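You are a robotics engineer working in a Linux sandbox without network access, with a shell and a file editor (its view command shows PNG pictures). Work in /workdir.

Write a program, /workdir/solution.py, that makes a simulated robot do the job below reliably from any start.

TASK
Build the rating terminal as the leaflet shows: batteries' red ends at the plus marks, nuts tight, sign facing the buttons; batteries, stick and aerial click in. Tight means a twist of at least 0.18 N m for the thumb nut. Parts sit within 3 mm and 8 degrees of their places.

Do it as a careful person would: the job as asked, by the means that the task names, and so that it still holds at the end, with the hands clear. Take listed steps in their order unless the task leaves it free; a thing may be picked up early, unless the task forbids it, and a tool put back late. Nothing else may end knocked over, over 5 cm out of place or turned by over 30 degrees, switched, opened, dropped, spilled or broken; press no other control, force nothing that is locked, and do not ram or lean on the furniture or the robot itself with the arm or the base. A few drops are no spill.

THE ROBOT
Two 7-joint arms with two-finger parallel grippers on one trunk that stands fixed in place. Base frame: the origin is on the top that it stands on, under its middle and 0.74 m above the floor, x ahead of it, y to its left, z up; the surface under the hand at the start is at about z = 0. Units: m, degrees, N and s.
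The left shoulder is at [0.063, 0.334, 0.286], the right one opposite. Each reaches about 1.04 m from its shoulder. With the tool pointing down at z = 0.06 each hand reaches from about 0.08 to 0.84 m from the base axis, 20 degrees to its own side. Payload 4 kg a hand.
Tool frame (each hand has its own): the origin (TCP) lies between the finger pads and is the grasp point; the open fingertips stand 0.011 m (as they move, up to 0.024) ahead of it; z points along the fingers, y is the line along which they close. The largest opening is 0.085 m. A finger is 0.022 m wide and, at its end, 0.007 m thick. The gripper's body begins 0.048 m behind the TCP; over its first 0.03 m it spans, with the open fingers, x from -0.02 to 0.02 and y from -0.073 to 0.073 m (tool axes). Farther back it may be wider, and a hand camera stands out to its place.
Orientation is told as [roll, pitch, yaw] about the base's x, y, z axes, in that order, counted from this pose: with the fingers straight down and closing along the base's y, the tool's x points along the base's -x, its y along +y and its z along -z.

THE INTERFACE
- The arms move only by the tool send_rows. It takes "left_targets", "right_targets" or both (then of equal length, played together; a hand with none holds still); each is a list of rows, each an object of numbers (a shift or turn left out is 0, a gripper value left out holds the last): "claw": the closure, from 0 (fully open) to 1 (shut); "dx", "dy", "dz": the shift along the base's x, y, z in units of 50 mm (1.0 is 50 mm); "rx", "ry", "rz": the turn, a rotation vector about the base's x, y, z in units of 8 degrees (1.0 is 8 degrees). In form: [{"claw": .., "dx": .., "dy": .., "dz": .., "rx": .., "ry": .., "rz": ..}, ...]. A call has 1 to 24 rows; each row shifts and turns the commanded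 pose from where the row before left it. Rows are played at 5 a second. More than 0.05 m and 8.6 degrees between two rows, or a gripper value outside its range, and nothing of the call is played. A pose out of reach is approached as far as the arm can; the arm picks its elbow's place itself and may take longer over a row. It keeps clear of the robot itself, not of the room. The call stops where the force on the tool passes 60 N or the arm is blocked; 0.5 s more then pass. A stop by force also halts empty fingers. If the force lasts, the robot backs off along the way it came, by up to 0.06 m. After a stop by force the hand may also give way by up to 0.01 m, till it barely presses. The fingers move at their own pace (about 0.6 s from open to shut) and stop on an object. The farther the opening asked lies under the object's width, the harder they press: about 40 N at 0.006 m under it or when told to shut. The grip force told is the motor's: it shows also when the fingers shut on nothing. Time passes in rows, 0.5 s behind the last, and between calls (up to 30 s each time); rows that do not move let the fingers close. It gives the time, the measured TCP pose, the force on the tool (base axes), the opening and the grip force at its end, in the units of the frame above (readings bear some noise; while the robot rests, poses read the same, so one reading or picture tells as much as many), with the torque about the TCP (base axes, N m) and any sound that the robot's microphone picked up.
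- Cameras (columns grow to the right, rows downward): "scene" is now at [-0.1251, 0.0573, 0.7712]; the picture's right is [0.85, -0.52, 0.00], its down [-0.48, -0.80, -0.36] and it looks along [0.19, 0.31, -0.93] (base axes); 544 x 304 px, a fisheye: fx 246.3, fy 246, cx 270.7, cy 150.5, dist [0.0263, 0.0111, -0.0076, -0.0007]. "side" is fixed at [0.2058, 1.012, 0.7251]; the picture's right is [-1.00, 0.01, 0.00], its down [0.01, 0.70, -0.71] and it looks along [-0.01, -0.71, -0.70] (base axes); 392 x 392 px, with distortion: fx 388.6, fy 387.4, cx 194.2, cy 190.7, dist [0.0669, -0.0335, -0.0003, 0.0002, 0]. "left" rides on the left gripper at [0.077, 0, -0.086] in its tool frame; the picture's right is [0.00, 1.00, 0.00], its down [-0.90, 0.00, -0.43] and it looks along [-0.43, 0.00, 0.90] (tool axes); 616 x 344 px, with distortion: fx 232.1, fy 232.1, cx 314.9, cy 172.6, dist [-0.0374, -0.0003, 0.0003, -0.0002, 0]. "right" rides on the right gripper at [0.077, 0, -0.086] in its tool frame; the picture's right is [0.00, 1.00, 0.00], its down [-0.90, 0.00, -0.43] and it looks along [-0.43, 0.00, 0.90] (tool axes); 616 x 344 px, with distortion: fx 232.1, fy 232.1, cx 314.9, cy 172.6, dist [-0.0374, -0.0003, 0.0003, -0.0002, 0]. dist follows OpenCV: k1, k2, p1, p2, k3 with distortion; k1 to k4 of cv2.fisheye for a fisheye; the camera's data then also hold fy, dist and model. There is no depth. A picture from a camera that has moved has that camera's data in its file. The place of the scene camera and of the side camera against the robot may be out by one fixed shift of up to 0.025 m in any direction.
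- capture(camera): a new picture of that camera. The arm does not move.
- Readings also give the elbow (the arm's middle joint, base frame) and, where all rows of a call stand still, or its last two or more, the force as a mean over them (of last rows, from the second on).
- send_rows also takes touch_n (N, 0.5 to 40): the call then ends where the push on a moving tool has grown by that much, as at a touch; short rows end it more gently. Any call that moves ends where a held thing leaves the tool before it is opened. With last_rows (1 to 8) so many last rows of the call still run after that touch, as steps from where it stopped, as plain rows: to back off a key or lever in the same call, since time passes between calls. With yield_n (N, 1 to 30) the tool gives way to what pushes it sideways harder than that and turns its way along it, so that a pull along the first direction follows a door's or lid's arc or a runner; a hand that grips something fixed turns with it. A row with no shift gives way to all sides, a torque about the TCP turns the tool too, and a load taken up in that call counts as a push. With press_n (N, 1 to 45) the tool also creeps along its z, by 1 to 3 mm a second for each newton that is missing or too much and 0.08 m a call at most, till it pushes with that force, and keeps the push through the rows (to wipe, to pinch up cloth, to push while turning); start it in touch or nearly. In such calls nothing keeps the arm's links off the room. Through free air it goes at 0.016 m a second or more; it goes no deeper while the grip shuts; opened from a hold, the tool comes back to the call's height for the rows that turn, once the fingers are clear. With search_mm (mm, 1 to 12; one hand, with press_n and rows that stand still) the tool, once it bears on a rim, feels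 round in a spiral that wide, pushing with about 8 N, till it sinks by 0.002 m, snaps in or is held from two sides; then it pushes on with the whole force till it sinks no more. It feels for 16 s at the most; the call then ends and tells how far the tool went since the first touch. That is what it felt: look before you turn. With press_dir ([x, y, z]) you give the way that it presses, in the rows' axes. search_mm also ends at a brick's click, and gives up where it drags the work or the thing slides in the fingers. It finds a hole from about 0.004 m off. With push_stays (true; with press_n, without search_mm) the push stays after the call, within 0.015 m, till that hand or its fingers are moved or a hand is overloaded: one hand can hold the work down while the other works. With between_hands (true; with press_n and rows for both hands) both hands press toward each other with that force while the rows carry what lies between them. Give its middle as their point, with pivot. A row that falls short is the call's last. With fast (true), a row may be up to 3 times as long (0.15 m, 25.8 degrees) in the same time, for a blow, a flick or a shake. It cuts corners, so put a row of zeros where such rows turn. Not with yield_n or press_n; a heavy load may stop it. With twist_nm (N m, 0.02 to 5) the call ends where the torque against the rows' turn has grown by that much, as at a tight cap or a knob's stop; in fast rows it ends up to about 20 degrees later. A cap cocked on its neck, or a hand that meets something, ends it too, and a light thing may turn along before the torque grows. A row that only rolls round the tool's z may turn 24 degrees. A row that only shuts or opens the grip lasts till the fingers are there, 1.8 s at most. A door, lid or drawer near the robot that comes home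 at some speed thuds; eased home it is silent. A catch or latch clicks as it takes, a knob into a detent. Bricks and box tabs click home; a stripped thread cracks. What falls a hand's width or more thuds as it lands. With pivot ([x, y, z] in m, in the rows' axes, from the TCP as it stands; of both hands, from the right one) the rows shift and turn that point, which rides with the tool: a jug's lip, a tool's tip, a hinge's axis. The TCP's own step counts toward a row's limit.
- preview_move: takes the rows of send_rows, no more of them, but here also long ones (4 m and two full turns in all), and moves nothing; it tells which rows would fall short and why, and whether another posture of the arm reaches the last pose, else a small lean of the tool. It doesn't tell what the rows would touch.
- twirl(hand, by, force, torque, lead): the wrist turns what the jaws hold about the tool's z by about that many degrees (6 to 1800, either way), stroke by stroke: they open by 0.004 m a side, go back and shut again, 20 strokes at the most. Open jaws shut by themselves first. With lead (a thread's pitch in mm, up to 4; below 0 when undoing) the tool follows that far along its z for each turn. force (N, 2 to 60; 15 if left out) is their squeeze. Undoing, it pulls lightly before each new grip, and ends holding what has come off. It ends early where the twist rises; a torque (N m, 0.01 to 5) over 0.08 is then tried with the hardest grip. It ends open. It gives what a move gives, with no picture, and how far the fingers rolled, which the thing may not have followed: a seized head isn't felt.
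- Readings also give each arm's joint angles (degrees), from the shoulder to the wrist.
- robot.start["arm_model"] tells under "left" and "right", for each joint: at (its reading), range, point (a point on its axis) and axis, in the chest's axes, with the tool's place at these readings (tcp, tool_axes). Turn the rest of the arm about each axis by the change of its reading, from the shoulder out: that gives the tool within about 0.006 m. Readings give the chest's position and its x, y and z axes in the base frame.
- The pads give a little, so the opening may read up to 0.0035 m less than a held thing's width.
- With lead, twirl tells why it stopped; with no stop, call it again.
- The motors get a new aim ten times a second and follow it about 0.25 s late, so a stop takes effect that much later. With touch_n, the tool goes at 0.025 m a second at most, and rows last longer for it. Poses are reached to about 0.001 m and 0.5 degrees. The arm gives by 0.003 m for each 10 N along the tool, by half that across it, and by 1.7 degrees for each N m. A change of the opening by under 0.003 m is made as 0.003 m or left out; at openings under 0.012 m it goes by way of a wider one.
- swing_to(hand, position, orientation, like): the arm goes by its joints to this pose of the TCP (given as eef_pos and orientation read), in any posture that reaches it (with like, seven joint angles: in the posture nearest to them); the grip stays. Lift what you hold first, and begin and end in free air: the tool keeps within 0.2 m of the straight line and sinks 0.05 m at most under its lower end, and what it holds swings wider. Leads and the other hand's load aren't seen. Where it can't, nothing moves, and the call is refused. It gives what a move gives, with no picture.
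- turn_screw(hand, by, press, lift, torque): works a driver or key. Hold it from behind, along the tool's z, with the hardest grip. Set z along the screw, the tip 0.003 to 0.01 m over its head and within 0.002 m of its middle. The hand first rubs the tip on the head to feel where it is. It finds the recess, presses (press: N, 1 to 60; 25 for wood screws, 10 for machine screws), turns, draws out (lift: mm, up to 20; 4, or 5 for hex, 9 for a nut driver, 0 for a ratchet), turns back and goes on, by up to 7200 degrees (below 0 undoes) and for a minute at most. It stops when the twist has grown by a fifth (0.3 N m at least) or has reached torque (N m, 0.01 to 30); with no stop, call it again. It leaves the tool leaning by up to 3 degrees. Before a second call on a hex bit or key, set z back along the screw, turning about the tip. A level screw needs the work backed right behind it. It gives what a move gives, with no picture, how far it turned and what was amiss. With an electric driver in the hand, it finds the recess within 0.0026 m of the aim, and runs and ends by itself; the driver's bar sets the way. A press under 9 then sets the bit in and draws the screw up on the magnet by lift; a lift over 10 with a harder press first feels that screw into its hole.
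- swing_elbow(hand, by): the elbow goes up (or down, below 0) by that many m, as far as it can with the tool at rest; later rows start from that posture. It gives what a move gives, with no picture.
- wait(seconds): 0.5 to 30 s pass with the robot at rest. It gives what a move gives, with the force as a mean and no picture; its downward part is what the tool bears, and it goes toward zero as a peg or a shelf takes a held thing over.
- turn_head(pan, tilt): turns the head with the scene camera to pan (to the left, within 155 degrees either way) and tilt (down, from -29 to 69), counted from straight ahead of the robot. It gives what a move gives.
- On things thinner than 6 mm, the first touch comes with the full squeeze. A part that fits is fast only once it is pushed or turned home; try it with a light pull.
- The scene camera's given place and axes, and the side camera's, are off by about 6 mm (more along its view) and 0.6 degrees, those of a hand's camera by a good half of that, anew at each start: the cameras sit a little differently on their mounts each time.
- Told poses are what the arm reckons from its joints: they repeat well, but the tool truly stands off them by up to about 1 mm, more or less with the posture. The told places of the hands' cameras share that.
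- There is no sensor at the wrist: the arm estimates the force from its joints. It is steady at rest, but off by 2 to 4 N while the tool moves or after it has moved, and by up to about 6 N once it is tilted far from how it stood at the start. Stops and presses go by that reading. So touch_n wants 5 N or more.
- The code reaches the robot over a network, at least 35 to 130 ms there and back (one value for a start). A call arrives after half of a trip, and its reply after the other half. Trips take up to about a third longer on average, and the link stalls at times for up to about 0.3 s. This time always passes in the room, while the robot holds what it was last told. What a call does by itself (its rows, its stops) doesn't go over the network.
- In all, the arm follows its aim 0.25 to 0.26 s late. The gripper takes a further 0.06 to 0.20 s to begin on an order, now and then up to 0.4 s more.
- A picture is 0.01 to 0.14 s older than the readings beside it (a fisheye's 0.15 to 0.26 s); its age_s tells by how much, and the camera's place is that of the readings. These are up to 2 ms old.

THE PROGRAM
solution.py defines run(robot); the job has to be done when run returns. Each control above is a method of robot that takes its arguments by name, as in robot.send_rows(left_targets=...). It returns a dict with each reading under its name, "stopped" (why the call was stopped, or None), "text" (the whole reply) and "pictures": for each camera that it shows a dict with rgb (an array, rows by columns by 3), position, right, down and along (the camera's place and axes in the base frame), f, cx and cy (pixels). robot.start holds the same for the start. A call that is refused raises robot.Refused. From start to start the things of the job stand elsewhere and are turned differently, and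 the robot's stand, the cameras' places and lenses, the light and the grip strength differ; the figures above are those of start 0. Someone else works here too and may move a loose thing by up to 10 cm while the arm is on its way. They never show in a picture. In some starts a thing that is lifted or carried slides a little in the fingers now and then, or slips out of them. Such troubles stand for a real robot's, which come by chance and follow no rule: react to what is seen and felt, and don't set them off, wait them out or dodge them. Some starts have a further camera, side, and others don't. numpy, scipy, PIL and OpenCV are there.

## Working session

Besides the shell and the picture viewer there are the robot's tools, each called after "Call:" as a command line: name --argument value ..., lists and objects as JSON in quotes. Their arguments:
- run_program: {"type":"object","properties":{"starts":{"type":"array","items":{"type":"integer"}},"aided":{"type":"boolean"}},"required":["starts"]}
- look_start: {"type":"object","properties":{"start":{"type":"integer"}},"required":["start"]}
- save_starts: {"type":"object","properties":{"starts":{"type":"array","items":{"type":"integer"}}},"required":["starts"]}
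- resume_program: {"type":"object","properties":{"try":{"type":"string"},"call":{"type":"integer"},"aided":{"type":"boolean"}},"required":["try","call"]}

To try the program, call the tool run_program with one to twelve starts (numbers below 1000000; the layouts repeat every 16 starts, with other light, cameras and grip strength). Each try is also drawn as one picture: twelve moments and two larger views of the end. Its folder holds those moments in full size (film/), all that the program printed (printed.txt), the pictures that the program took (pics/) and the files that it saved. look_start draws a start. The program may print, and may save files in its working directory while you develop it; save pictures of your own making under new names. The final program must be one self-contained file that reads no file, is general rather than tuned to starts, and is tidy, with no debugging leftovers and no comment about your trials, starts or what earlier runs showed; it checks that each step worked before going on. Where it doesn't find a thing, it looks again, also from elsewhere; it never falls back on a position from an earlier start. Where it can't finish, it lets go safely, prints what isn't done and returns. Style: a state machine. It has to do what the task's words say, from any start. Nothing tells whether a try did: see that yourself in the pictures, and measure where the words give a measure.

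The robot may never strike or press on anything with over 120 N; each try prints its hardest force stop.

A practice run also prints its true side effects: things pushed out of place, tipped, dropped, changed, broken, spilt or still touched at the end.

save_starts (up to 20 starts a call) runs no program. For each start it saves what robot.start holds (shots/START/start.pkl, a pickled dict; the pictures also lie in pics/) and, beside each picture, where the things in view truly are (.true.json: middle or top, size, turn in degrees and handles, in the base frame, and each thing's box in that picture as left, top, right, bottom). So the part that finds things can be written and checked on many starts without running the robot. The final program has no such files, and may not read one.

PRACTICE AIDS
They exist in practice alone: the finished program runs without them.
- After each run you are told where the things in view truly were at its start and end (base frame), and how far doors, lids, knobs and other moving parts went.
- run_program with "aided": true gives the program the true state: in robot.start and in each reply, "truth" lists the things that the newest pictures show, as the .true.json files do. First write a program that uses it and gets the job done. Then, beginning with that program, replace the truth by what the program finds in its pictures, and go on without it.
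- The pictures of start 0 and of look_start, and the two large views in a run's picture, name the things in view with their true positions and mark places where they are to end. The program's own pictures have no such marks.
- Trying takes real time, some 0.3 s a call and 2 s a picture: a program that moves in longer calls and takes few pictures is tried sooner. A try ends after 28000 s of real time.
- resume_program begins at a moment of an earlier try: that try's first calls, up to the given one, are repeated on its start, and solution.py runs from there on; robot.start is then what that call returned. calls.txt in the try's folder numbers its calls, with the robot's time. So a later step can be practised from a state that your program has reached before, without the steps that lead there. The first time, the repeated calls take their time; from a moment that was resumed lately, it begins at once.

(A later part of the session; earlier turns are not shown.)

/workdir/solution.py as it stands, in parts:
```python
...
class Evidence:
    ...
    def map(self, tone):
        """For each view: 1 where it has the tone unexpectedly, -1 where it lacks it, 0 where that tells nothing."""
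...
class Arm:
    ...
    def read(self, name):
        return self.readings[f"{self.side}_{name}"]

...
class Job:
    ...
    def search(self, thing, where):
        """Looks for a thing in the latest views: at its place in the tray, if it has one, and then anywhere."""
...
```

Call:
run_program --starts '[106,108,105,116,122,124,101,104,107,109,110,111]'

```text
start 106: the program ran to its end; ended at 1305 s after 712 calls; force stops 0; side effects: none; picture: runs/047_start106/film.png
truly, at the start (base frame, m): terminal case middle [0.227, 0.257, 0.022], turned 92.0 degrees; switch board middle [0.391, 0.559, 0.02], turned -91.0 degrees; face plate middle [0.201, 0.577, 0.024], turned -4.0 degrees; one-star button middle [0.084, -0.132, 0.015], turned -138.0 degrees; two-star button middle [0.153, 0.065, 0.02], turned -87.0 degrees; three-star button middle [0.096, -0.22, 0.015], turned -17.0 degrees; four-star button middle [0.155, 0.015, 0.02], turned -87.0 degrees; five-star button middle [0.158, -0.035, 0.02], turned -87.0 degrees; counter sign middle [0.323, -0.026, 0.05], turned -87.0 degrees; battery middle [0.274, -0.252, 0.007], turned -175.0 degrees; battery middle [0.07, -0.045, 0.007], turned 81.0 degrees; battery middle [0.271, -0.143, 0.019], turned 45.0 degrees; thumb nut middle [0.261, 0.05, 0.019], turned 58.0 degrees; thumb nut middle [0.259, -0.045, 0.019], turned 63.0 degrees; memory stick middle [0.308, 0.063, 0.025], turned -87.0 degrees; aerial middle [0.318, -0.117, 0.052], turned -87.0 degrees
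truly, at the end (base frame, m): terminal case middle [0.278, 0.287, 0.022], turned 67.0 degrees; switch board middle [0.309, 0.274, 0.018], turned -113.0 degrees; face plate middle [0.278, 0.287, 0.04], turned 66.0 degrees; one-star button middle [0.276, 0.197, 0.032], turned -131.0 degrees; two-star button middle [0.293, 0.235, 0.032], turned -109.0 degrees; three-star button middle [0.309, 0.274, 0.032], turned -85.0 degrees; four-star button middle [0.326, 0.313, 0.032], turned -111.0 degrees; five-star button middle [0.342, 0.351, 0.032], turned -97.0 degrees; counter sign middle [0.237, 0.305, 0.073], turned 66.0 degrees; battery middle [0.245, 0.301, 0.019], turned 67.0 degrees; battery middle [0.271, 0.363, 0.019], turned 66.0 degrees; battery middle [0.218, 0.24, 0.019], turned 67.0 degrees; thumb nut middle [0.289, 0.405, 0.041], turned 97.0 degrees; thumb nut middle [0.2, 0.197, 0.041], turned 35.0 degrees; memory stick middle [0.209, 0.244, 0.061], turned 66.0 degrees; aerial middle [0.263, 0.367, 0.078], turned 175.0 degrees
The terminal is built.
fitted 15 time 1305.2

start 108: the program ran to its end; ended at 1266 s after 721 calls; force stops 0; side effects: none; picture: runs/047_start108/film.png
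truly, at the start (base frame, m): terminal case middle [0.255, 0.341, 0.022], turned 180.0 degrees; switch board middle [0.265, 0.623, 0.02], turned -91.0 degrees; face plate middle [0.097, 0.599, 0.024], turned -75.0 degrees; one-star button middle [0.215, 0.025, 0.02], turned -90.0 degrees; two-star button middle [0.205, 0.217, 0.015], turned -27.0 degrees; three-star button middle [0.121, -0.041, 0.015], turned 144.0 degrees; four-star button middle [0.135, 0.187, 0.015], turned -16.0 degrees; five-star button middle [0.035, 0.079, 0.015], turned -98.0 degrees; counter sign middle [0.38, 0.075, 0.05], turned -90.0 degrees; battery middle [0.253, -0.09, 0.007], turned 42.0 degrees; battery middle [0.425, 0.103, 0.007], turned 106.0 degrees; battery middle [0.441, -0.023, 0.007], turned 30.0 degrees; thumb nut middle [0.323, 0.095, 0.019], turned 21.0 degrees; thumb nut middle [0.306, -0.022, 0.019], turned 116.0 degrees; memory stick middle [0.37, 0.165, 0.025], turned -90.0 degrees; aerial middle [0.37, -0.015, 0.052], turned -90.0 degrees
truly, at the end (base frame, m): terminal case middle [0.305, 0.339, 0.022], turned -155.0 degrees; switch board middle [0.29, 0.37, 0.018], turned 25.0 degrees; face plate middle [0.304, 0.339, 0.04], turned -155.0 degrees; one-star button middle [0.367, 0.405, 0.032], turned -6.0 degrees; two-star button middle [0.328, 0.387, 0.032], turned -69.0 degrees; three-star button middle [0.29, 0.371, 0.032], turned -105.0 degrees; four-star button middle [0.252, 0.353, 0.032], turned 38.0 degrees; five-star button middle [0.214, 0.336, 0.032], turned 167.0 degrees; counter sign middle [0.324, 0.296, 0.073], turned -155.0 degrees; battery middle [0.381, 0.335, 0.019], turned -156.0 degrees; battery middle [0.259, 0.279, 0.019], turned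 -155.0 degrees; battery middle [0.32, 0.307, 0.019], turned -156.0 degrees; thumb nut middle [0.217, 0.259, 0.041], turned 58.0 degrees; thumb nut middle [0.423, 0.354, 0.041], turned -101.0 degrees; memory stick middle [0.385, 0.326, 0.06], turned -156.0 degrees; aerial middle [0.263, 0.27, 0.078], turned -66.0 degrees
The terminal is built.
fitted 15 time 1266.0

start 105: the program ran to its end; ended at 1214 s after 640 calls; force stops 0; side effects: none; picture: runs/047_start105/film.png
truly, at the start (base frame, m): terminal case middle [0.293, 0.235, 0.022], turned 85.0 degrees; switch board middle [0.345, 0.547, 0.02], turned -78.0 degrees; face plate middle [0.163, 0.565, 0.025], turned -169.0 degrees; one-star button middle [0.132, -0.146, 0.016], turned -33.0 degrees; two-star button middle [0.134, 0.033, 0.016], turned 163.0 degrees; three-star button middle [0.386, -0.266, 0.015], turned 64.0 degrees; four-star button middle [0.169, -0.025, 0.02], turned -91.0 degrees; five-star button middle [0.168, -0.075, 0.02], turned -91.0 degrees; counter sign middle [0.333, -0.077, 0.05], turned -91.0 degrees; battery middle [0.198, -0.243, 0.007], turned -153.0 degrees; battery middle [0.257, -0.187, 0.019], turned 174.0 degrees; battery middle [0.169, 0.142, 0.007], turned -20.0 degrees; thumb nut middle [0.277, -0.031, 0.019], turned -91.0 degrees; thumb nut middle [0.276, -0.121, 0.019], turned -91.0 degrees; memory stick middle [0.325, 0.013, 0.025], turned -91.0 degrees; aerial middle [0.322, -0.167, 0.052], turned -91.0 degrees
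truly, at the end (base frame, m): terminal case middle [0.29, 0.228, 0.022], turned 96.0 degrees; switch board middle [0.324, 0.232, 0.018], turned -84.0 degrees; face plate middle [0.289, 0.228, 0.04], turned 96.0 degrees; one-star button middle [0.331, 0.148, 0.032], turned 127.0 degrees; two-star button middle [0.327, 0.19, 0.032], turned -128.0 degrees; three-star button middle [0.324, 0.232, 0.032], turned 129.0 degrees; four-star button middle [0.32, 0.274, 0.032], turned -86.0 degrees; five-star button middle [0.316, 0.316, 0.032], turned 36.0 degrees; counter sign middle [0.245, 0.224, 0.073], turned 96.0 degrees; battery middle [0.248, 0.292, 0.019], turned 95.0 degrees; battery middle [0.254, 0.225, 0.02], turned 96.0 degrees; battery middle [0.261, 0.158, 0.019], turned 97.0 degrees; thumb nut middle [0.243, 0.337, 0.041], turned 47.0 degrees; thumb nut middle [0.265, 0.113, 0.041], turned -57.0 degrees; memory stick middle [0.25, 0.158, 0.06], turned 96.0 degrees; aerial middle [0.237, 0.291, 0.078], turned -41.0 degrees
The terminal is built.
fitted 15 time 1213.6

start 116: the program ran to its end; ended at 1220 s after 653 calls; force stops 0; side effects: none; picture: runs/047_start116/film.png
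truly, at the start (base frame, m): terminal case middle [0.305, 0.256, 0.022], turned -91.0 degrees; switch board middle [0.361, 0.526, 0.02], turned -87.0 degrees; face plate middle [0.206, 0.604, 0.022], turned 115.0 degrees; one-star button middle [0.042, 0.072, 0.015], turned -179.0 degrees; two-star button middle [0.105, 0.058, 0.015], turned -18.0 degrees; three-star button middle [0.131, -0.147, 0.015], turned 149.0 degrees; four-star button middle [0.215, 0.025, 0.02], turned -90.0 degrees; five-star button middle [0.215, -0.025, 0.02], turned -90.0 degrees; counter sign middle [0.38, -0.025, 0.05], turned -90.0 degrees; battery middle [0.129, 0.229, 0.007], turned 129.0 degrees; battery middle [0.321, -0.211, 0.007], turned 94.0 degrees; battery middle [0.275, 0.052, 0.019], turned 173.0 degrees; thumb nut middle [0.334, 0.05, 0.019], turned 5.0 degrees; thumb nut middle [0.333, -0.108, 0.019], turned 16.0 degrees; memory stick middle [0.37, 0.065, 0.025], turned -90.0 degrees; aerial middle [0.37, -0.115, 0.052], turned -90.0 degrees
truly, at the end (base frame, m): terminal case middle [0.304, 0.256, 0.022], turned -91.0 degrees; switch board middle [0.27, 0.256, 0.018], turned -91.0 degrees; face plate middle [0.304, 0.256, 0.04], turned -91.0 degrees; one-star button middle [0.271, 0.34, 0.032], turned -90.0 degrees; two-star button middle [0.271, 0.298, 0.032], turned -19.0 degrees; three-star button middle [0.27, 0.256, 0.032], turned 177.0 degrees; four-star button middle [0.27, 0.214, 0.032], turned -91.0 degrees; five-star button middle [0.269, 0.172, 0.032], turned -75.0 degrees; counter sign middle [0.35, 0.255, 0.074], turned -90.0 degrees; battery middle [0.339, 0.188, 0.019], turned -90.0 degrees; battery middle [0.34, 0.255, 0.019], turned -90.0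 degrees; battery middle [0.341, 0.322, 0.019], turned -90.0 degrees; thumb nut middle [0.339, 0.142, 0.041], turned -24.0 degrees; thumb nut middle [0.341, 0.368, 0.041], turned 64.0 degrees; memory stick middle [0.35, 0.323, 0.06], turned -91.0 degrees; aerial middle [0.349, 0.188, 0.078], turned -62.0 degrees
The terminal is built.
fitted 15 time 1220.4

start 122: the program ran to its end; ended at 1269 s after 676 calls; force stops 0; side effects: none; picture: runs/047_start122/film.png
truly, at the start (base frame, m): terminal case middle [0.227, 0.257, 0.022], turned 92.0 degrees; switch board middle [0.391, 0.559, 0.02], turned -91.0 degrees; face plate middle [0.201, 0.577, 0.024], turned -4.0 degrees; one-star button middle [0.084, -0.132, 0.015], turned -138.0 degrees; two-star button middle [0.153, 0.065, 0.02], turned -87.0 degrees; three-star button middle [0.096, -0.22, 0.015], turned -17.0 degrees; four-star button middle [0.155, 0.015, 0.02], turned -87.0 degrees; five-star button middle [0.158, -0.035, 0.02], turned -87.0 degrees; counter sign middle [0.323, -0.026, 0.05], turned -87.0 degrees; battery middle [0.274, -0.252, 0.007], turned -175.0 degrees; battery middle [0.07, -0.045, 0.007], turned 81.0 degrees; battery middle [0.271, -0.143, 0.019], turned 45.0 degrees; thumb nut middle [0.261, 0.05, 0.019], turned 58.0 degrees; thumb nut middle [0.259, -0.045, 0.019], turned 63.0 degrees; memory stick middle [0.308, 0.063, 0.025], turned -87.0 degrees; aerial middle [0.318, -0.117, 0.052], turned -87.0 degrees
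truly, at the end (base frame, m): terminal case middle [0.287, 0.265, 0.022], turned 69.0 degrees; switch board middle [0.318, 0.253, 0.018], turned -111.0 degrees; face plate middle [0.288, 0.265, 0.04], turned 69.0 degrees; one-star button middle [0.288, 0.174, 0.032], turned -129.0 degrees; two-star button middle [0.303, 0.214, 0.032], turned -110.0 degrees; three-star button middle [0.319, 0.253, 0.032], turned -83.0 degrees; four-star button middle [0.334, 0.292, 0.032], turned -108.0 degrees; five-star button middle [0.349, 0.332, 0.032], turned -79.0 degrees; counter sign middle [0.244, 0.282, 0.074], turned 69.0 degrees; battery middle [0.253, 0.278, 0.019], turned 69.0 degrees; battery middle [0.277, 0.34, 0.019], turned 69.0 degrees; battery middle [0.229, 0.215, 0.019], turned 69.0 degrees; thumb nut middle [0.294, 0.383, 0.041], turned 143.0 degrees; thumb nut middle [0.213, 0.172, 0.041], turned 38.0 degrees; memory stick middle [0.221, 0.219, 0.06], turned 66.0 degrees; aerial middle [0.269, 0.344, 0.078], turned 160.0 degrees
The terminal is built.
fitted 15 time 1269.3

start 124: the program ran to its end; ended at 1380 s after 846 calls; force stops 0; side effects: none; picture: runs/047_start124/film.png
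truly, at the start (base frame, m): terminal case middle [0.255, 0.341, 0.022], turned 180.0 degrees; switch board middle [0.265, 0.623, 0.02], turned -91.0 degrees; face plate middle [0.097, 0.599, 0.024], turned -75.0 degrees; one-star button middle [0.215, 0.025, 0.02], turned -90.0 degrees; two-star button middle [0.205, 0.217, 0.015], turned -27.0 degrees; three-star button middle [0.121, -0.041, 0.015], turned 144.0 degrees; four-star button middle [0.135, 0.187, 0.015], turned -16.0 degrees; five-star button middle [0.035, 0.079, 0.015], turned -98.0 degrees; counter sign middle [0.38, 0.075, 0.05], turned -90.0 degrees; battery middle [0.253, -0.09, 0.007], turned 42.0 degrees; battery middle [0.425, 0.103, 0.007], turned 106.0 degrees; battery middle [0.441, -0.023, 0.007], turned 30.0 degrees; thumb nut middle [0.323, 0.095, 0.019], turned 21.0 degrees; thumb nut middle [0.306, -0.022, 0.019], turned 116.0 degrees; memory stick middle [0.37, 0.165, 0.025], turned -90.0 degrees; aerial middle [0.37, -0.015, 0.052], turned -90.0 degrees
truly, at the end (base frame, m): terminal case middle [0.305, 0.341, 0.022], turned -155.0 degrees; switch board middle [0.291, 0.372, 0.018], turned -156.0 degrees; face plate middle [0.305, 0.341, 0.04], turned -155.0 degrees; one-star button middle [0.367, 0.406, 0.032], turned 6.0 degrees; two-star button middle [0.329, 0.389, 0.032], turned -71.0 degrees; three-star button middle [0.291, 0.372, 0.032], turned -106.0 degrees; four-star button middle [0.253, 0.355, 0.032], turned 55.0 degrees; five-star button middle [0.214, 0.337, 0.032], turned 169.0 degrees; counter sign middle [0.324, 0.299, 0.074], turned -155.0 degrees; battery middle [0.381, 0.336, 0.019], turned -157.0 degrees; battery middle [0.259, 0.28, 0.019], turned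 -156.0 degrees; battery middle [0.32, 0.308, 0.019], turned -157.0 degrees; thumb nut middle [0.217, 0.261, 0.041], turned 27.0 degrees; thumb nut middle [0.423, 0.355, 0.041], turned -95.0 degrees; memory stick middle [0.386, 0.327, 0.06], turned -156.0 degrees; aerial middle [0.264, 0.271, 0.078], turned -65.0 degrees
The terminal is built.
fitted 15 time 1379.7

start 101: the program ran to its end; ended at 1311 s after 699 calls; force stops 0; side effects: none; picture: runs/047_start101/film.png
truly, at the start (base frame, m): terminal case middle [0.32, 0.218, 0.022], turned 73.0 degrees; switch board middle [0.348, 0.581, 0.02], turned -76.0 degrees; face plate middle [0.224, 0.551, 0.024], turned -76.0 degrees; one-star button middle [0.215, -0.125, 0.02], turned -90.0 degrees; two-star button middle [0.121, 0.106, 0.015], turned 30.0 degrees; three-star button middle [0.287, -0.288, 0.015], turned -73.0 degrees; four-star button middle [0.173, -0.033, 0.015], turned 96.0 degrees; five-star button middle [0.126, -0.088, 0.015], turned 70.0 degrees; counter sign middle [0.38, -0.075, 0.05], turned -90.0 degrees; battery middle [0.123, -0.212, 0.007], turned 158.0 degrees; battery middle [0.302, 0.021, 0.019], turned 41.0 degrees; battery middle [0.455, -0.143, 0.007], turned 129.0 degrees; thumb nut middle [0.346, -0.056, 0.019], turned 29.0 degrees; thumb nut middle [0.291, -0.222, 0.007], turned -170.0 degrees; memory stick middle [0.37, 0.015, 0.025], turned -90.0 degrees; aerial middle [0.37, -0.165, 0.052], turned -90.0 degrees
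truly, at the end (base frame, m): terminal case middle [0.319, 0.217, 0.022], turned 74.0 degrees; switch board middle [0.352, 0.207, 0.018], turned -106.0 degrees; face plate middle [0.32, 0.217, 0.04], turned 74.0 degrees; one-star button middle [0.328, 0.127, 0.032], turned -46.0 degrees; two-star button middle [0.34, 0.167, 0.032], turned 15.0 degrees; three-star button middle [0.352, 0.207, 0.032], turned 75.0 degrees; four-star button middle [0.364, 0.248, 0.032], turned 41.0 degrees; five-star button middle [0.376, 0.288, 0.032], turned -172.0 degrees; counter sign middle [0.276, 0.23, 0.074], turned 74.0 degrees; battery middle [0.285, 0.227, 0.019], turned 73.0 degrees; battery middle [0.266, 0.163, 0.019], turned 72.0 degrees; battery middle [0.304, 0.291, 0.019], turned 73.0 degrees; thumb nut middle [0.253, 0.119, 0.041], turned 73.0 degrees; thumb nut middle [0.316, 0.336, 0.041], turned -144.0 degrees; memory stick middle [0.256, 0.165, 0.06], turned 74.0 degrees; aerial middle [0.295, 0.294, 0.078], turned -16.0 degrees
The terminal is built.
fitted 15 time 1311.4

start 104: the program ran to its end; ended at 1301 s after 679 calls; force stops 0; side effects: none; picture: runs/047_start104/film.png
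truly, at the start (base frame, m): terminal case middle [0.245, 0.167, 0.022], turned -94.0 degrees; switch board middle [0.347, 0.507, 0.02], turned -86.0 degrees; face plate middle [0.173, 0.565, 0.023], turned 121.0 degrees; one-star button middle [0.202, -0.243, 0.015], turned 13.0 degrees; two-star button middle [0.102, -0.009, 0.015], turned 130.0 degrees; three-star button middle [0.354, -0.305, 0.015], turned -130.0 degrees; four-star button middle [0.23, -0.077, 0.02], turned -86.0 degrees; five-star button middle [0.07, -0.111, 0.015], turned -94.0 degrees; counter sign middle [0.398, -0.116, 0.05], turned -86.0 degrees; battery middle [0.245, -0.017, 0.019], turned -172.0 degrees; battery middle [0.124, 0.037, 0.007], turned 24.0 degrees; battery middle [0.466, -0.184, 0.007], turned -101.0 degrees; thumb nut middle [0.338, -0.075, 0.019], turned -86.0 degrees; thumb nut middle [0.37, -0.156, 0.019], turned -164.0 degrees; memory stick middle [0.382, -0.027, 0.025], turned -86.0 degrees; aerial middle [0.394, -0.207, 0.052], turned -86.0 degrees
truly, at the end (base frame, m): terminal case middle [0.245, 0.166, 0.022], turned -94.0 degrees; switch board middle [0.211, 0.168, 0.018], turned -94.0 degrees; face plate middle [0.245, 0.165, 0.04], turned -93.0 degrees; one-star button middle [0.216, 0.252, 0.032], turned -21.0 degrees; two-star button middle [0.214, 0.21, 0.032], turned 125.0 degrees; three-star button middle [0.211, 0.168, 0.032], turned -55.0 degrees; four-star button middle [0.208, 0.126, 0.032], turned -75.0 degrees; five-star button middle [0.205, 0.084, 0.032], turned -68.0 degrees; counter sign middle [0.29, 0.163, 0.074], turned -93.0 degrees; battery middle [0.285, 0.231, 0.019], turned -94.0 degrees; battery middle [0.281, 0.164, 0.019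], turned -93.0 degrees; battery middle [0.276, 0.097, 0.02], turned -93.0 degrees; thumb nut middle [0.273, 0.051, 0.041], turned -103.0 degrees; thumb nut middle [0.288, 0.276, 0.041], turned -117.0 degrees; memory stick middle [0.295, 0.23, 0.06], turned -94.0 degrees; aerial middle [0.287, 0.096, 0.078], turned -44.0 degrees
The terminal is built.
fitted 15 time 1301.3

start 107: the program ran to its end; ended at 1523 s after 838 calls; force stops 0; side effects: none; picture: runs/047_start107/film.png
truly, at the start (base frame, m): terminal case middle [0.269, 0.263, 0.022], turned -96.0 degrees; switch board middle [0.313, 0.621, 0.02], turned -77.0 degrees; face plate middle [0.117, 0.61, 0.024], turned -44.0 degrees; one-star button middle [0.215, -0.075, 0.02], turned -90.0 degrees; two-star button middle [0.09, 0.135, 0.015], turned -52.0 degrees; three-star button middle [0.146, -0.118, 0.015], turned 88.0 degrees; four-star button middle [0.215, 0.025, 0.02], turned -90.0 degrees; five-star button middle [0.074, 0.045, 0.015], turned 83.0 degrees; counter sign middle [0.38, -0.025, 0.05], turned -90.0 degrees; battery middle [0.42, -0.142, 0.013], turned 153.0 degrees; battery middle [0.437, -0.091, 0.007], turned -45.0 degrees; battery middle [0.308, -0.18, 0.007], turned 76.0 degrees; thumb nut middle [0.323, 0.02, 0.019], turned -90.0 degrees; thumb nut middle [0.301, -0.103, 0.019], turned 51.0 degrees; memory stick middle [0.37, 0.065, 0.025], turned -90.0 degrees; aerial middle [0.37, -0.115, 0.052], turned -90.0 degrees
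truly, at the end (base frame, m): terminal case middle [0.268, 0.262, 0.022], turned -97.0 degrees; switch board middle [0.234, 0.266, 0.018], turned -97.0 degrees; face plate middle [0.268, 0.262, 0.04], turned -97.0 degrees; one-star button middle [0.244, 0.349, 0.032], turned 24.0 degrees; two-star button middle [0.239, 0.308, 0.032], turned -74.0 degrees; three-star button middle [0.234, 0.266, 0.032], turned -144.0 degrees; four-star button middle [0.23, 0.225, 0.032], turned -96.0 degrees; five-star button middle [0.225, 0.183, 0.032], turned 93.0 degrees; counter sign middle [0.312, 0.257, 0.073], turned -97.0 degrees; battery middle [0.304, 0.258, 0.019], turned -98.0 degrees; battery middle [0.296, 0.191, 0.019], turned -96.0 degrees; battery middle [0.312, 0.324, 0.019], turned -98.0 degrees; thumb nut middle [0.291, 0.145, 0.041], turned -113.0 degrees; thumb nut middle [0.317, 0.37, 0.041], turned 130.0 degrees; memory stick middle [0.321, 0.324, 0.06], turned -97.0 degrees; aerial middle [0.306, 0.19, 0.078], turned -53.0 degrees
The terminal is built.
fitted 15 time 1522.9

start 109: the program ran to its end; ended at 1468 s after 835 calls; force stops 0; side effects: none; picture: runs/047_start109/film.png
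truly, at the start (base frame, m): terminal case middle [0.281, 0.27, 0.022], turned -84.0 degrees; switch board middle [0.321, 0.583, 0.02], turned -98.0 degrees; face plate middle [0.195, 0.601, 0.024], turned -98.0 degrees; one-star button middle [0.233, -0.101, 0.02], turned -90.0 degrees; two-star button middle [0.064, 0.191, 0.015], turned -126.0 degrees; three-star button middle [0.122, -0.09, 0.015], turned -127.0 degrees; four-star button middle [0.234, -0.001, 0.02], turned -90.0 degrees; five-star button middle [0.043, 0.097, 0.015], turned -51.0 degrees; counter sign middle [0.398, -0.052, 0.05], turned -90.0 degrees; battery middle [0.471, 0.058, 0.007], turned 94.0 degrees; battery middle [0.158, -0.191, 0.007], turned -127.0 degrees; battery middle [0.152, 0.077, 0.007], turned -126.0 degrees; thumb nut middle [0.348, 0.086, 0.012], turned 179.0 degrees; thumb nut middle [0.341, -0.097, 0.019], turned -90.0 degrees; memory stick middle [0.389, 0.038, 0.025], turned -90.0 degrees; aerial middle [0.388, -0.142, 0.052], turned -90.0 degrees
truly, at the end (base frame, m): terminal case middle [0.28, 0.27, 0.022], turned -84.0 degrees; switch board middle [0.247, 0.266, 0.018], turned -84.0 degrees; face plate middle [0.28, 0.269, 0.04], turned -84.0 degrees; one-star button middle [0.238, 0.349, 0.032], turned 51.0 degrees; two-star button middle [0.242, 0.308, 0.032], turned 130.0 degrees; three-star button middle [0.247, 0.266, 0.032], turned -91.0 degrees; four-star button middle [0.251, 0.224, 0.032], turned -84.0 degrees; five-star button middle [0.256, 0.182, 0.032], turned -74.0 degrees; counter sign middle [0.325, 0.274, 0.074], turned -84.0 degrees; battery middle [0.308, 0.34, 0.019], turned -83.0 degrees; battery middle [0.323, 0.207, 0.019],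 turned -83.0 degrees; battery middle [0.316, 0.274, 0.019], turned -85.0 degrees; thumb nut middle [0.328, 0.161, 0.041], turned 85.0 degrees; thumb nut middle [0.303, 0.386, 0.041], turned -90.0 degrees; memory stick middle [0.319, 0.342, 0.06], turned -84.0 degrees; aerial middle [0.333, 0.208, 0.078], turned -55.0 degrees
The terminal is built.
fitted 15 time 1467.7

start 110: the program ran to its end; ended at 1317 s after 701 calls; force stops 0; side effects: none; picture: runs/047_start110/film.png
truly, at the start (base frame, m): terminal case middle [0.252, 0.167, 0.022], turned -91.0 degrees; switch board middle [0.362, 0.482, 0.02], turned -85.0 degrees; face plate middle [0.235, 0.471, 0.024], turned -85.0 degrees; one-star button middle [0.21, -0.26, 0.016], turned 8.0 degrees; two-star button middle [0.039, 0.121, 0.015], turned 122.0 degrees; three-star button middle [0.178, -0.323, 0.015], turned -170.0 degrees; four-star button middle [0.215, -0.075, 0.02], turned -90.0 degrees; five-star button middle [0.07, -0.128, 0.015], turned 123.0 degrees; counter sign middle [0.38, -0.125, 0.05], turned -90.0 degrees; battery middle [0.455, -0.133, 0.007], turned -131.0 degrees; battery middle [0.467, -0.08, 0.007], turned 67.0 degrees; battery middle [0.128, -0.093, 0.007], turned 104.0 degrees; thumb nut middle [0.317, -0.065, 0.019], turned 11.0 degrees; thumb nut middle [0.291, -0.214, 0.019], turned 92.0 degrees; memory stick middle [0.37, -0.035, 0.025], turned -90.0 degrees; aerial middle [0.37, -0.215, 0.052], turned -90.0 degrees
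truly, at the end (base frame, m): terminal case middle [0.253, 0.166, 0.022], turned -91.0 degrees; switch board middle [0.219, 0.167, 0.018], turned -91.0 degrees; face plate middle [0.253, 0.166, 0.04], turned -91.0 degrees; one-star button middle [0.221, 0.251, 0.032], turned -108.0 degrees; two-star button middle [0.22, 0.209, 0.032], turned -90.0 degrees; three-star button middle [0.219, 0.167, 0.032], turned 54.0 degrees; four-star button middle [0.218, 0.125, 0.032], turned -76.0 degrees; five-star button middle [0.217, 0.082, 0.032], turned 152.0 degrees; counter sign middle [0.298, 0.166, 0.074], turned -91.0 degrees; battery middle [0.29, 0.233, 0.019], turned -91.0 degrees; battery middle [0.288, 0.099, 0.019], turned -91.0 degrees; battery middle [0.289, 0.166, 0.019], turned -91.0 degrees; thumb nut middle [0.29, 0.279, 0.041], turned 14.0 degrees; thumb nut middle [0.287, 0.053, 0.041], turned 106.0 degrees; memory stick middle [0.3, 0.233, 0.06], turned -91.0 degrees; aerial middle [0.298, 0.098, 0.078], turned -44.0 degrees
The terminal is built.
fitted 15 time 1317.0

start 111: the program ran to its end; ended at 1370 s after 741 calls; force stops 0; side effects: none; picture: runs/047_start111/film.png
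truly, at the start (base frame, m): terminal case middle [0.273, 0.259, 0.022], turned -86.0 degrees; switch board middle [0.383, 0.571, 0.02], turned -95.0 degrees; face plate middle [0.231, 0.583, 0.024], turned 85.0 degrees; one-star button middle [0.094, -0.006, 0.015], turned -46.0 degrees; two-star button middle [0.232, 0.062, 0.02], turned -91.0 degrees; three-star button middle [0.113, -0.105, 0.015], turned -22.0 degrees; four-star button middle [0.053, 0.117, 0.015], turned -28.0 degrees; five-star button middle [0.231, -0.038, 0.02], turned -91.0 degrees; counter sign middle [0.396, -0.039, 0.05], turned -91.0 degrees; battery middle [0.147, 0.14, 0.007], turned -147.0 degrees; battery middle [0.393, 0.233, 0.007], turned -17.0 degrees; battery middle [0.39, 0.175, 0.007], turned -49.0 degrees; thumb nut middle [0.34, 0.006, 0.019], turned -91.0 degrees; thumb nut middle [0.339, -0.084, 0.019], turned -91.0 degrees; memory stick middle [0.387, 0.051, 0.025], turned -91.0 degrees; aerial middle [0.386, -0.129, 0.052], turned -91.0 degrees
truly, at the end (base frame, m): terminal case middle [0.271, 0.259, 0.022], turned -86.0 degrees; switch board middle [0.238, 0.257, 0.018], turned -86.0 degrees; face plate middle [0.271, 0.258, 0.04], turned -86.0 degrees; one-star button middle [0.232, 0.341, 0.032], turned 138.0 degrees; two-star button middle [0.235, 0.299, 0.032], turned -71.0 degrees; three-star button middle [0.238, 0.257, 0.032], turned 12.0 degrees; four-star button middle [0.24, 0.215, 0.032], turned 6.0 degrees; five-star button middle [0.243, 0.173, 0.032], turned -86.0 degrees; counter sign middle [0.317, 0.262, 0.074], turned -86.0 degrees; battery middle [0.312, 0.195, 0.019], turned -85.0 degrees; battery middle [0.303, 0.329, 0.019], turned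 -86.0 degrees; battery middle [0.307, 0.262, 0.019], turned -85.0 degrees; thumb nut middle [0.315, 0.149, 0.041], turned 35.0 degrees; thumb nut middle [0.3, 0.374, 0.041], turned -114.0 degrees; memory stick middle [0.312, 0.329, 0.06], turned -87.0 degrees; aerial middle [0.322, 0.195, 0.078], turned -56.0 degrees
The terminal is built.
fitted 15 time 1369.5
```

```bash
cd /workdir; for d in runs/047_*; do echo "== ${d#runs/047_} leant:$(grep -c leant $d/log.txt) snaps:$(grep -c 'snap' $d/log.txt) crack:$(grep -c 'crack' $d/log.txt) thud:$(grep -c thud $d/log.txt)"; grep -o "SETBACK.*" $d/log.txt | cut -c1-90; done; ls runs/047_start107/film
```

```text
== start101 leant:0 snaps:5 crack:0 thud:0
== start104 leant:0 snaps:5 crack:0 thud:0
== start105 leant:0 snaps:5 crack:0 thud:0
== start106 leant:0 snaps:5 crack:0 thud:0
SETBACK the battery is not in the hand
== start107 leant:0 snaps:5 crack:0 thud:0
SETBACK the sign is not in its place
SETBACK the sign is not in its place
SETBACK the sign is not in its place
== start108 leant:0 snaps:5 crack:0 thud:0
SETBACK stopped in row 9 (right hand): the held thing left the tool; the commanded pose is
== start109 leant:0 snaps:5 crack:0 thud:1
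SETBACK stopped in row 1 (left hand): the held thing left the tool; the commanded pose is 
SETBACK the right arm has no way there
SETBACK stopped in row 4 (right hand): the held thing left the tool; the commanded pose is
== start110 leant:0 snaps:5 crack:0 thud:0
SETBACK stopped in row 3 (right hand): the held thing left the tool; the commanded pose is
SETBACK the orange button is no longer where it was
== start111 leant:0 snaps:5 crack:0 thud:0
SETBACK the right arm has no way there
SETBACK the thumb nut is not in the hand
SETBACK the thumb nut was not found
== start116 leant:0 snaps:5 crack:0 thud:0
== start122 leant:0 snaps:5 crack:0 thud:0
SETBACK the case is not where it was
== start124 leant:0 snaps:5 crack:0 thud:0
SETBACK stopped in row 1 (right hand): the held thing left the tool; the commanded pose is
SETBACK stopped in row 1 (right hand): the held thing left the tool; the commanded pose is
SETBACK stopped in row 6 (right hand): the held thing left the tool; the commanded pose is
SETBACK the battery is not in the hand
SETBACK the switch board is not in the hand
00_0s.png
01_35s.png
02_78s.png
03_129s.png
04_215s.png
05_304s.png
06_470s.png
07_695s.png
08_990s.png
09_1162s.png
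10_1360s.png
11_1523s.png
```

View /workdir/runs/047_start106/film.png

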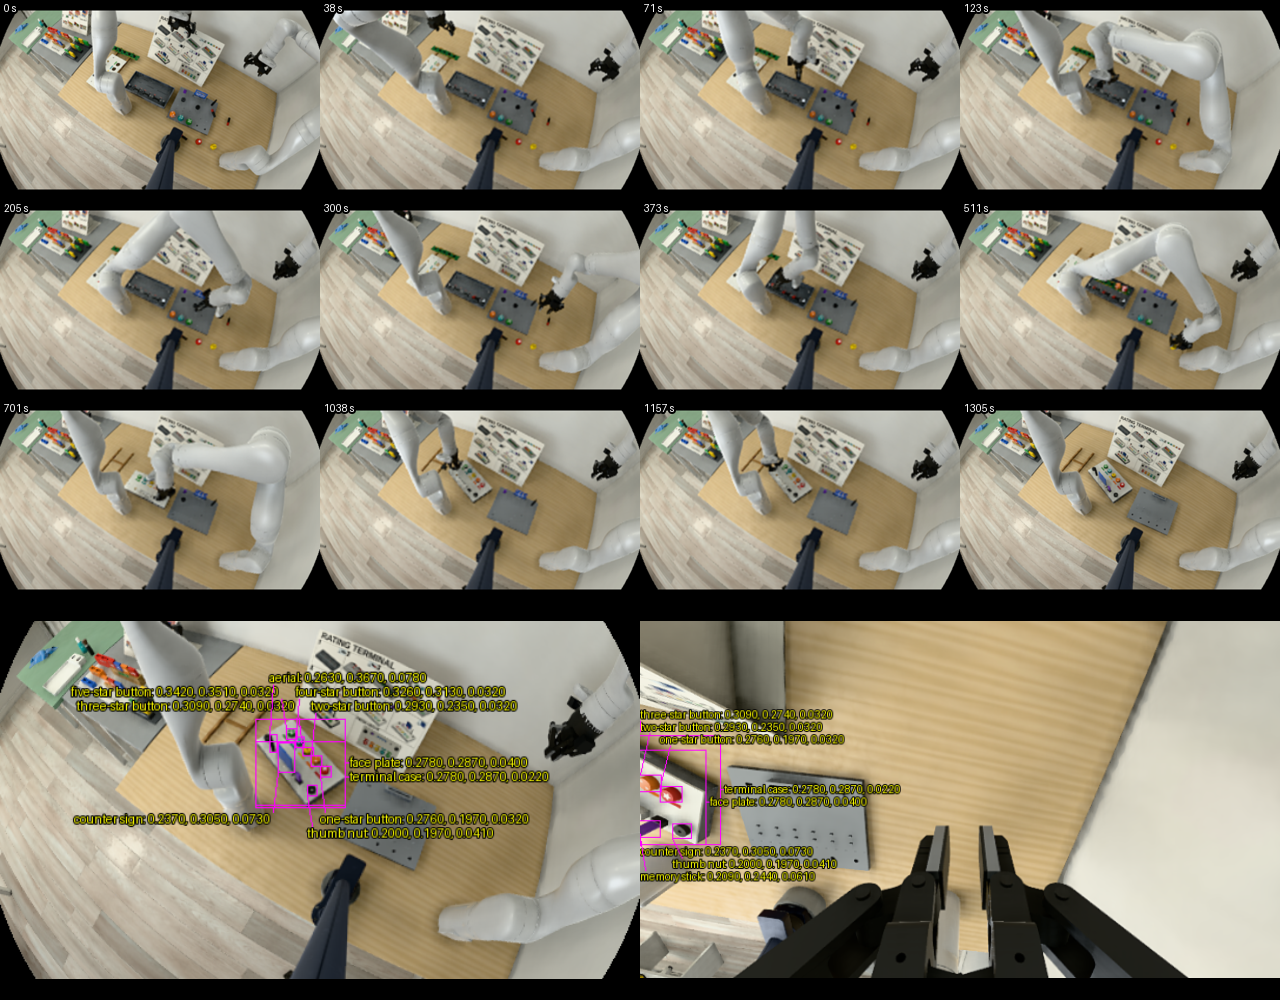

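```bash
cd /workdir; n=$(grep -n "approach sign" runs/047_start107/log.txt | head -1 | cut -d: -f1); tail -n +$n runs/047_start107/log.txt | grep -v "swing\|preview\|held q" | cut -c1-150 | head -100
```

```text
[605 t=1169.1] approach sign  
[614 t=1176.2] pick  [380.06 -25.09  49.6 ] tip0 
     move right seat cost 0.0 tilt 0,0 open 16,16 [ 0.65 70.03 16.74  0.  ]
   #620 1183.8 r 1 {} z 88.5 F [0.5, 1.7, -0.5] w 0.0041 41.1
     fit#627 guide q=0.98 d [-0.4  0.2 -0. ] [-0.1 -0.1 -0. ]
   #629 1193.2 r 4 {'touch_n': 9} z 135.4 F [0.7, 1.0, -1.2] w 0.0041 40.6
     fit#630 guide q=0.97 d [-0.2  0.1 -0. ] [-0.1 -0.1 -0. ]
   #632 1195.2 r 2 {'touch_n': 9} z 128.7 F [-0.5, 0.7, -0.3] w 0.0041 40.4
[632 t=1195.2] insert   short 16.6
   #633 1198.6 r 14 {'touch_n': 6} z 112.4 F [0.6, 0.9, 1.8] w 0.0041 40.4
[633 t=1198.6] release   short 0.3
     fit#636 guide q=0.97 d [-0.  0. -0.] [-0.1 -0.   0. ]
     fit#636 seat q=0.79 d [-2.4  0.3 -0.3] [-0.8 -2.8  0.2]
     fit#642 guide q=0.86 d [-0.1 -0.6 -0.4] [-0.2  0.   0. ]
     fit#642 seat q=0.83 d [-1.   0.4  2.6] [-0.5 -1.7  0.3]
  !! SETBACK the sign is not in its place
[642 t=1206.2] recover   
[642 t=1206.2] approach sign  
     fit#692 guide q=0.95 d [ 0.   0.8 -0.3] [-0.1  0.   0.1]
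     fit#692 seat q=0.92 d [-1.6  0.2 -0.3] [-0.3 -3.8 -0. ]
     cpu 20
[692 t=1274.3] inspect   
     fit#698 guide q=0.91 d [ 0.1 -0.1 -0.3] [-0.1  0.   0. ]
     fit#698 seat q=0.85 d [-0.9  0.7 -0.4] [ 0.1 -5.   0.2]
     fit#705 guide q=0.86 d [ 0.  -0.1 -0.1] [-0.1  0.1  0. ]
     fit#705 seat q=0.85 d [-0.9  0.3  2.9] [-0.3 -2.2  0. ]
  !! SETBACK the sign is not in its place
[705 t=1302.7] seek sign  
     cpu 5
[711 t=1310.1] approach sign  
     fit#761 guide q=0.94 d [-0.1  0.  -0.2] [-0.2 -0.  -0.1]
     fit#761 seat q=0.88 d [-1.8  0.2 -0.5] [-0.6 -3.4  0.1]
     cpu 21
[761 t=1394.8] inspect   
     fit#767 guide q=0.92 d [-0.1  0.4 -0.2] [-0.2 -0.   0.1]
     fit#767 seat q=0.86 d [-2.2  0.3 -0.4] [-0.6 -2.5 -0.1]
     fit#773 guide q=0.87 d [ 0.2 -0.1 -0.3] [-0.1  0.  -0.1]
     fit#773 seat q=0.81 d [-0.9  0.6  2.6] [-0.6 -1.9  0.2]
  !! SETBACK the sign is not in its place
[773 t=1414.1] seek sign  
     cpu 12
[779 t=1419.7] approach sign  
     fit#828 guide q=0.94 d [-0.2  0.4 -0.1] [-0.1  0.   0.1]
     fit#828 seat q=0.93 d [-2.   0.4 -0.1] [-0.4 -3.4  0. ]
     cpu 20
[828 t=1498.8] inspect   
     fit#834 guide q=0.93 d [ 0.1  0.1 -0.3] [-0.1  0.   0. ]
     fit#834 seat q=0.89 d [-2.   0.4 -0.5] [-0.7 -3.3 -0. ]
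[834 t=1514.2] finish   
```

```bash
cd /workdir; grep -B14 -A12 "case is not where" runs/047_start122/log.txt | grep -v "swing\|preview" | cut -c1-150; grep -n "def sign_print" -A22 src/25*; grep -n "^class Marked" -A32 src/25*
```

```text
   #572 1137.0 r 10 {'touch_n': 6} z 90.5 F [1.7, 1.9, 1.3] w 0.0188 35.7 stopped in row 7 (right hand): TOUCH
   #573 1138.2 r 3 {'press_n': 7} z 90.5 F [1.4, 0.1, 6.6] w 0.0188 36.5
   #574 1149.0 r 3 {'press_n': 10, 'search_mm': 3.5} z 88.9 F [-0.1, -0.8, 10.5] w 0.018 35.3 the right tool went since the first touch: [0.006, -0.00
   #575 1150.6 r 5 {'press_n': 25} z 85.6 F [-1.0, -4.8, 23.1] w 0.018 36.0
   #576 1152.2 r 5 {'press_n': 36} z 83.8 F [-0.5, -7.5, 35.1] w 0.018 35.9 heard: snap
[579 t=1154.5] release   short -0.2
[582 t=1158.0] approach aerial  
[589 t=1165.4] pick  [ 318.81 -114.13   51.06] tip0 
     move right seat cost 1.2 tilt 15,15 open 25,25 [  0.68  68.74 102.44  15.35]
   #595 1172.4 r 1 {} z 51.3 F [0.3, -1.2, 1.1] w 0.0128 36.2
     fit#596 held q=0.87 d [ 0.3 -0.1  0. ] [-0.6  0.2  0.5]
     fit#599 held q=0.90 d [-0.1  0.   0. ] [-0.   0.   0.1]
     fit#604 held q=0.79 d [-0.1 -0.   0.1] [ 0.1  0.3 -0.2]
     fit#604 guide q=0.58 d [ 7.1  0.8 -0.3] [ 0.  -0.1  2.1]
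  !! SETBACK the case is not where it was
[604 t=1181.0] recover   
   #605 1185.0 r wait {'seconds': 1} z 110.1 F [0.5, 0.5, 0.8] w 0.0128 35.3
[606 t=1186.4] find_case   
     fit#612 guide q=0.92 d [ 5.2 -1.9 -0.2] [0.  0.  2.1]
     fit#613 held q=0.77 d [-0.   0.   0.1] [ 0.  0. -0.]
     fit#616 held q=0.78 d [-0.1 -0.   0.1] [ 0.1  0.5 -0.1]
     fit#616 guide q=0.92 d [ 0.4 -1.1 -0.1] [ 0.  -0.   0.1]
   #618 1201.4 r 4 {'touch_n': 9} z 92.7 F [0.6, -0.7, 0.0] w 0.0128 35.4
     fit#619 guide q=0.85 d [ 0.1  0.1 -0.2] [ 0.1 -0.  -0.1]
   #621 1203.5 r 2 {'touch_n': 9} z 87.7 F [0.6, 0.1, 0.2] w 0.0128 35.7
[621 t=1203.5] insert   short 10.3
   #622 1205.2 r 10 {'touch_n': 6} z 84.0 F [-0.5, -1.2, 2.5] w 0.0128 36.1 stopped in row 5 (right hand): TOUCH
358:def sign_print(evidence, T):
359-    """How well (-2 to 2) the views show the sign's yellow stars and its white words on the blue; 0 if none shows its face."""
360-    total = 0
361-    for heights, palest_blue in ((range(58, 70, 2), -0.16), (range(29, 48, 3), -0.36)):
362-        points, votes = carry(T, np.array([[(x, -2.1, z) for x in range(-26, 27, 2)] for z in heights]) * MM), []
363-        for view, (seen, _) in zip(evidence.views, evidence.ballots(points, "blue")):
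364-            if seen.mean() > 0.5 and seen.any(1).all() and unit(points.mean((0, 1)) - view.eye) @ T[:3, 1] > 0.25:
365-                red, _, blue = np.moveaxis(view.sample(view.project(points)), -1, 0)
366-                paleness = np.percentile(np.where(seen, (red - blue) / (blue + 10), -1), 80, axis=1).max()
367-                votes.append(np.clip(5 * (paleness - palest_blue), -1, 1))
368-        total += sum(votes) / (len(votes) + 0.1)
369-    return total
370-
371-
372-def stick_plug(evidence, T):
373-    """How well the views show the plug of a stick that lies: by its outline, and by its colour on the bare table."""
374-    if abs(T[2, 2]) > 0.7:
375-        return -1.0 * (T[2, 3] < -3 * MM)
376-    total, count = evidence.votes(carry(T, np.array([[(x, 0, z) for x in (-3, 0, 3) for z in (2, 3.5, 5)]]) * MM), "any")
377-    tally = np.zeros(2)
378-    for view in evidence.views:
379-        edges = Edges(view, STICK, T, evidence.known + view.hiding)
380-        edges.weights, edges.crease = 1.0 * (edges.points[:, 2] < 8 * MM), np.ones_like(edges.crease)  # metal: any step counts
319:class Marked(Small):
320-    """How a flat block is found: of the four poses that have the same outline, the one that has its marks where they show.
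321-
322-    marks(evidence, pose) tells how well they do so.
323-    """
324-
325-    def __init__(self, shape, rests, marks):
326-        super().__init__(shape, rests)
327-        self.marks = marks
328-
329-    def look_alikes(self, pose):
330-        middle = frame(None, self.shape.solids[-1].middle)
331-        return [pose] + [pose @ middle @ turn(axis, 180) @ inverse(middle) for axis in (EZ, EY, EX)]
332-
333-    def credit(self, evidence, pose):
334-        return 1 + 0.1 * max(self.marks(evidence, T) for T in self.look_alikes(pose))
335-
336-    def levelled(self, pose):
337-        """The pose put exactly flat on the table, if it is nearly so."""
338-        up = max((side * pose[:3, k] for side in SIDES for k in range(3)), key=lambda axis: axis[2])
339-        if angle(up, EZ) > 4 or carry(pose, self.shape.corners)[:, 2].min() > 2 * MM:
340-            return pose
341-        attitude = from_twist(np.r_[0, 0, 0, np.cross(up, EZ)]) @ frame(pose[:3, :3])
342-        return resting(self.shape, attitude, carry(pose, self.shape.solids[-1].middle), 0)
343-
344-    def righted(self, evidence, pose):
345-        poses = self.look_alikes(pose)
346-        return poses[np.argmax([self.marks(evidence, T) - 0.1 * rank - 0.2 * (T[2, 2] < pose[2, 2] - 1)
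347-                                for rank, T in enumerate(poses)])]
348-
349-    def confirm(self, evidence, guesses):
350-        pose, merit = super().confirm(evidence, guesses)
351-        return pose if pose is None else self.levelled(self.righted(evidence, pose)), merit
```

```bash
cd /workdir; cat src/[0-4]*.py > solution.py; python -m py_compile solution.py; rm -rf __pycache__; wc solution.py; python - <<'E'
import ast,re,collections
s=open('/workdir/solution.py').read(); t=ast.parse(s)
uses=collections.Counter()
for n in ast.walk(t):
    if isinstance(n,ast.Name) and isinstance(n.ctx,ast.Load): uses[n.id]+=1
    if isinstance(n,ast.Attribute) and isinstance(n.ctx,ast.Load): uses[n.attr]+=1
defs=[]
for n in ast.walk(t):
    if isinstance(n,(ast.FunctionDef,ast.ClassDef)): defs.append(n.name)
    if isinstance(n,ast.Attribute) and isinstance(n.ctx,ast.Store): defs.append(n.attr)
    if isinstance(n,(ast.Import,ast.ImportFrom)): defs+=[(a.asname or a.name).split('.')[0] for a in n.names]
for n in t.body:
    if isinstance(n,ast.Assign):
        defs+=[x.id for tg in n.targets for x in ast.walk(tg) if isinstance(x,ast.Name)]
print('unused',sorted({d for d in defs if not uses[d] and not d.startswith('__')}))
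for f in ast.walk(t):
    if isinstance(f,ast.FunctionDef):
        st={x.id for x in ast.walk(f) if isinstance(x,ast.Name) and isinstance(x.ctx,ast.Store)}|{a.arg for a in f.args.args}
        ld={x.id for x in ast.walk(f) if isinstance(x,ast.Name) and isinstance(x.ctx,ast.Load)}
        u=st-ld-{'_','self'}
        if u: print('local',f.name,u)
L=s.split('\n'); print('longest',max(map(len,L)),'over 140:',sum(len(l)>140 for l in L))
print([ (i+1,l.strip()[:80]) for i,l in enumerate(L) if re.search(r'\bopen\(|print\(|truth|pickle|\btrial|\bstart \d|debug|TODO|layout',l)])
E
cat src/00_head.py
```

```text
  2509  16653 131817 solution.py
unused ['on_plane', 'run']
local credit {'evidence', 'pose'}
longest 140 over 140: 0
[(1138, 'def sign_print(evidence, T):'), (1932, 'if thing is self.sign and sign_print(Evidence(self.views, others), pose) < 1.2:'), (2494, 'print(f"Not done: {\', \'.join(undone)} ({self.failed})." if undone else "The term')]
"""Builds the rating terminal with two arms and their hand cameras."""

import collections
import contextlib
import copy
import dataclasses
import functools
import itertools

import cv2
import numpy as np
from scipy.ndimage import gaussian_filter1d
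from scipy.spatial.transform import Rotation
```

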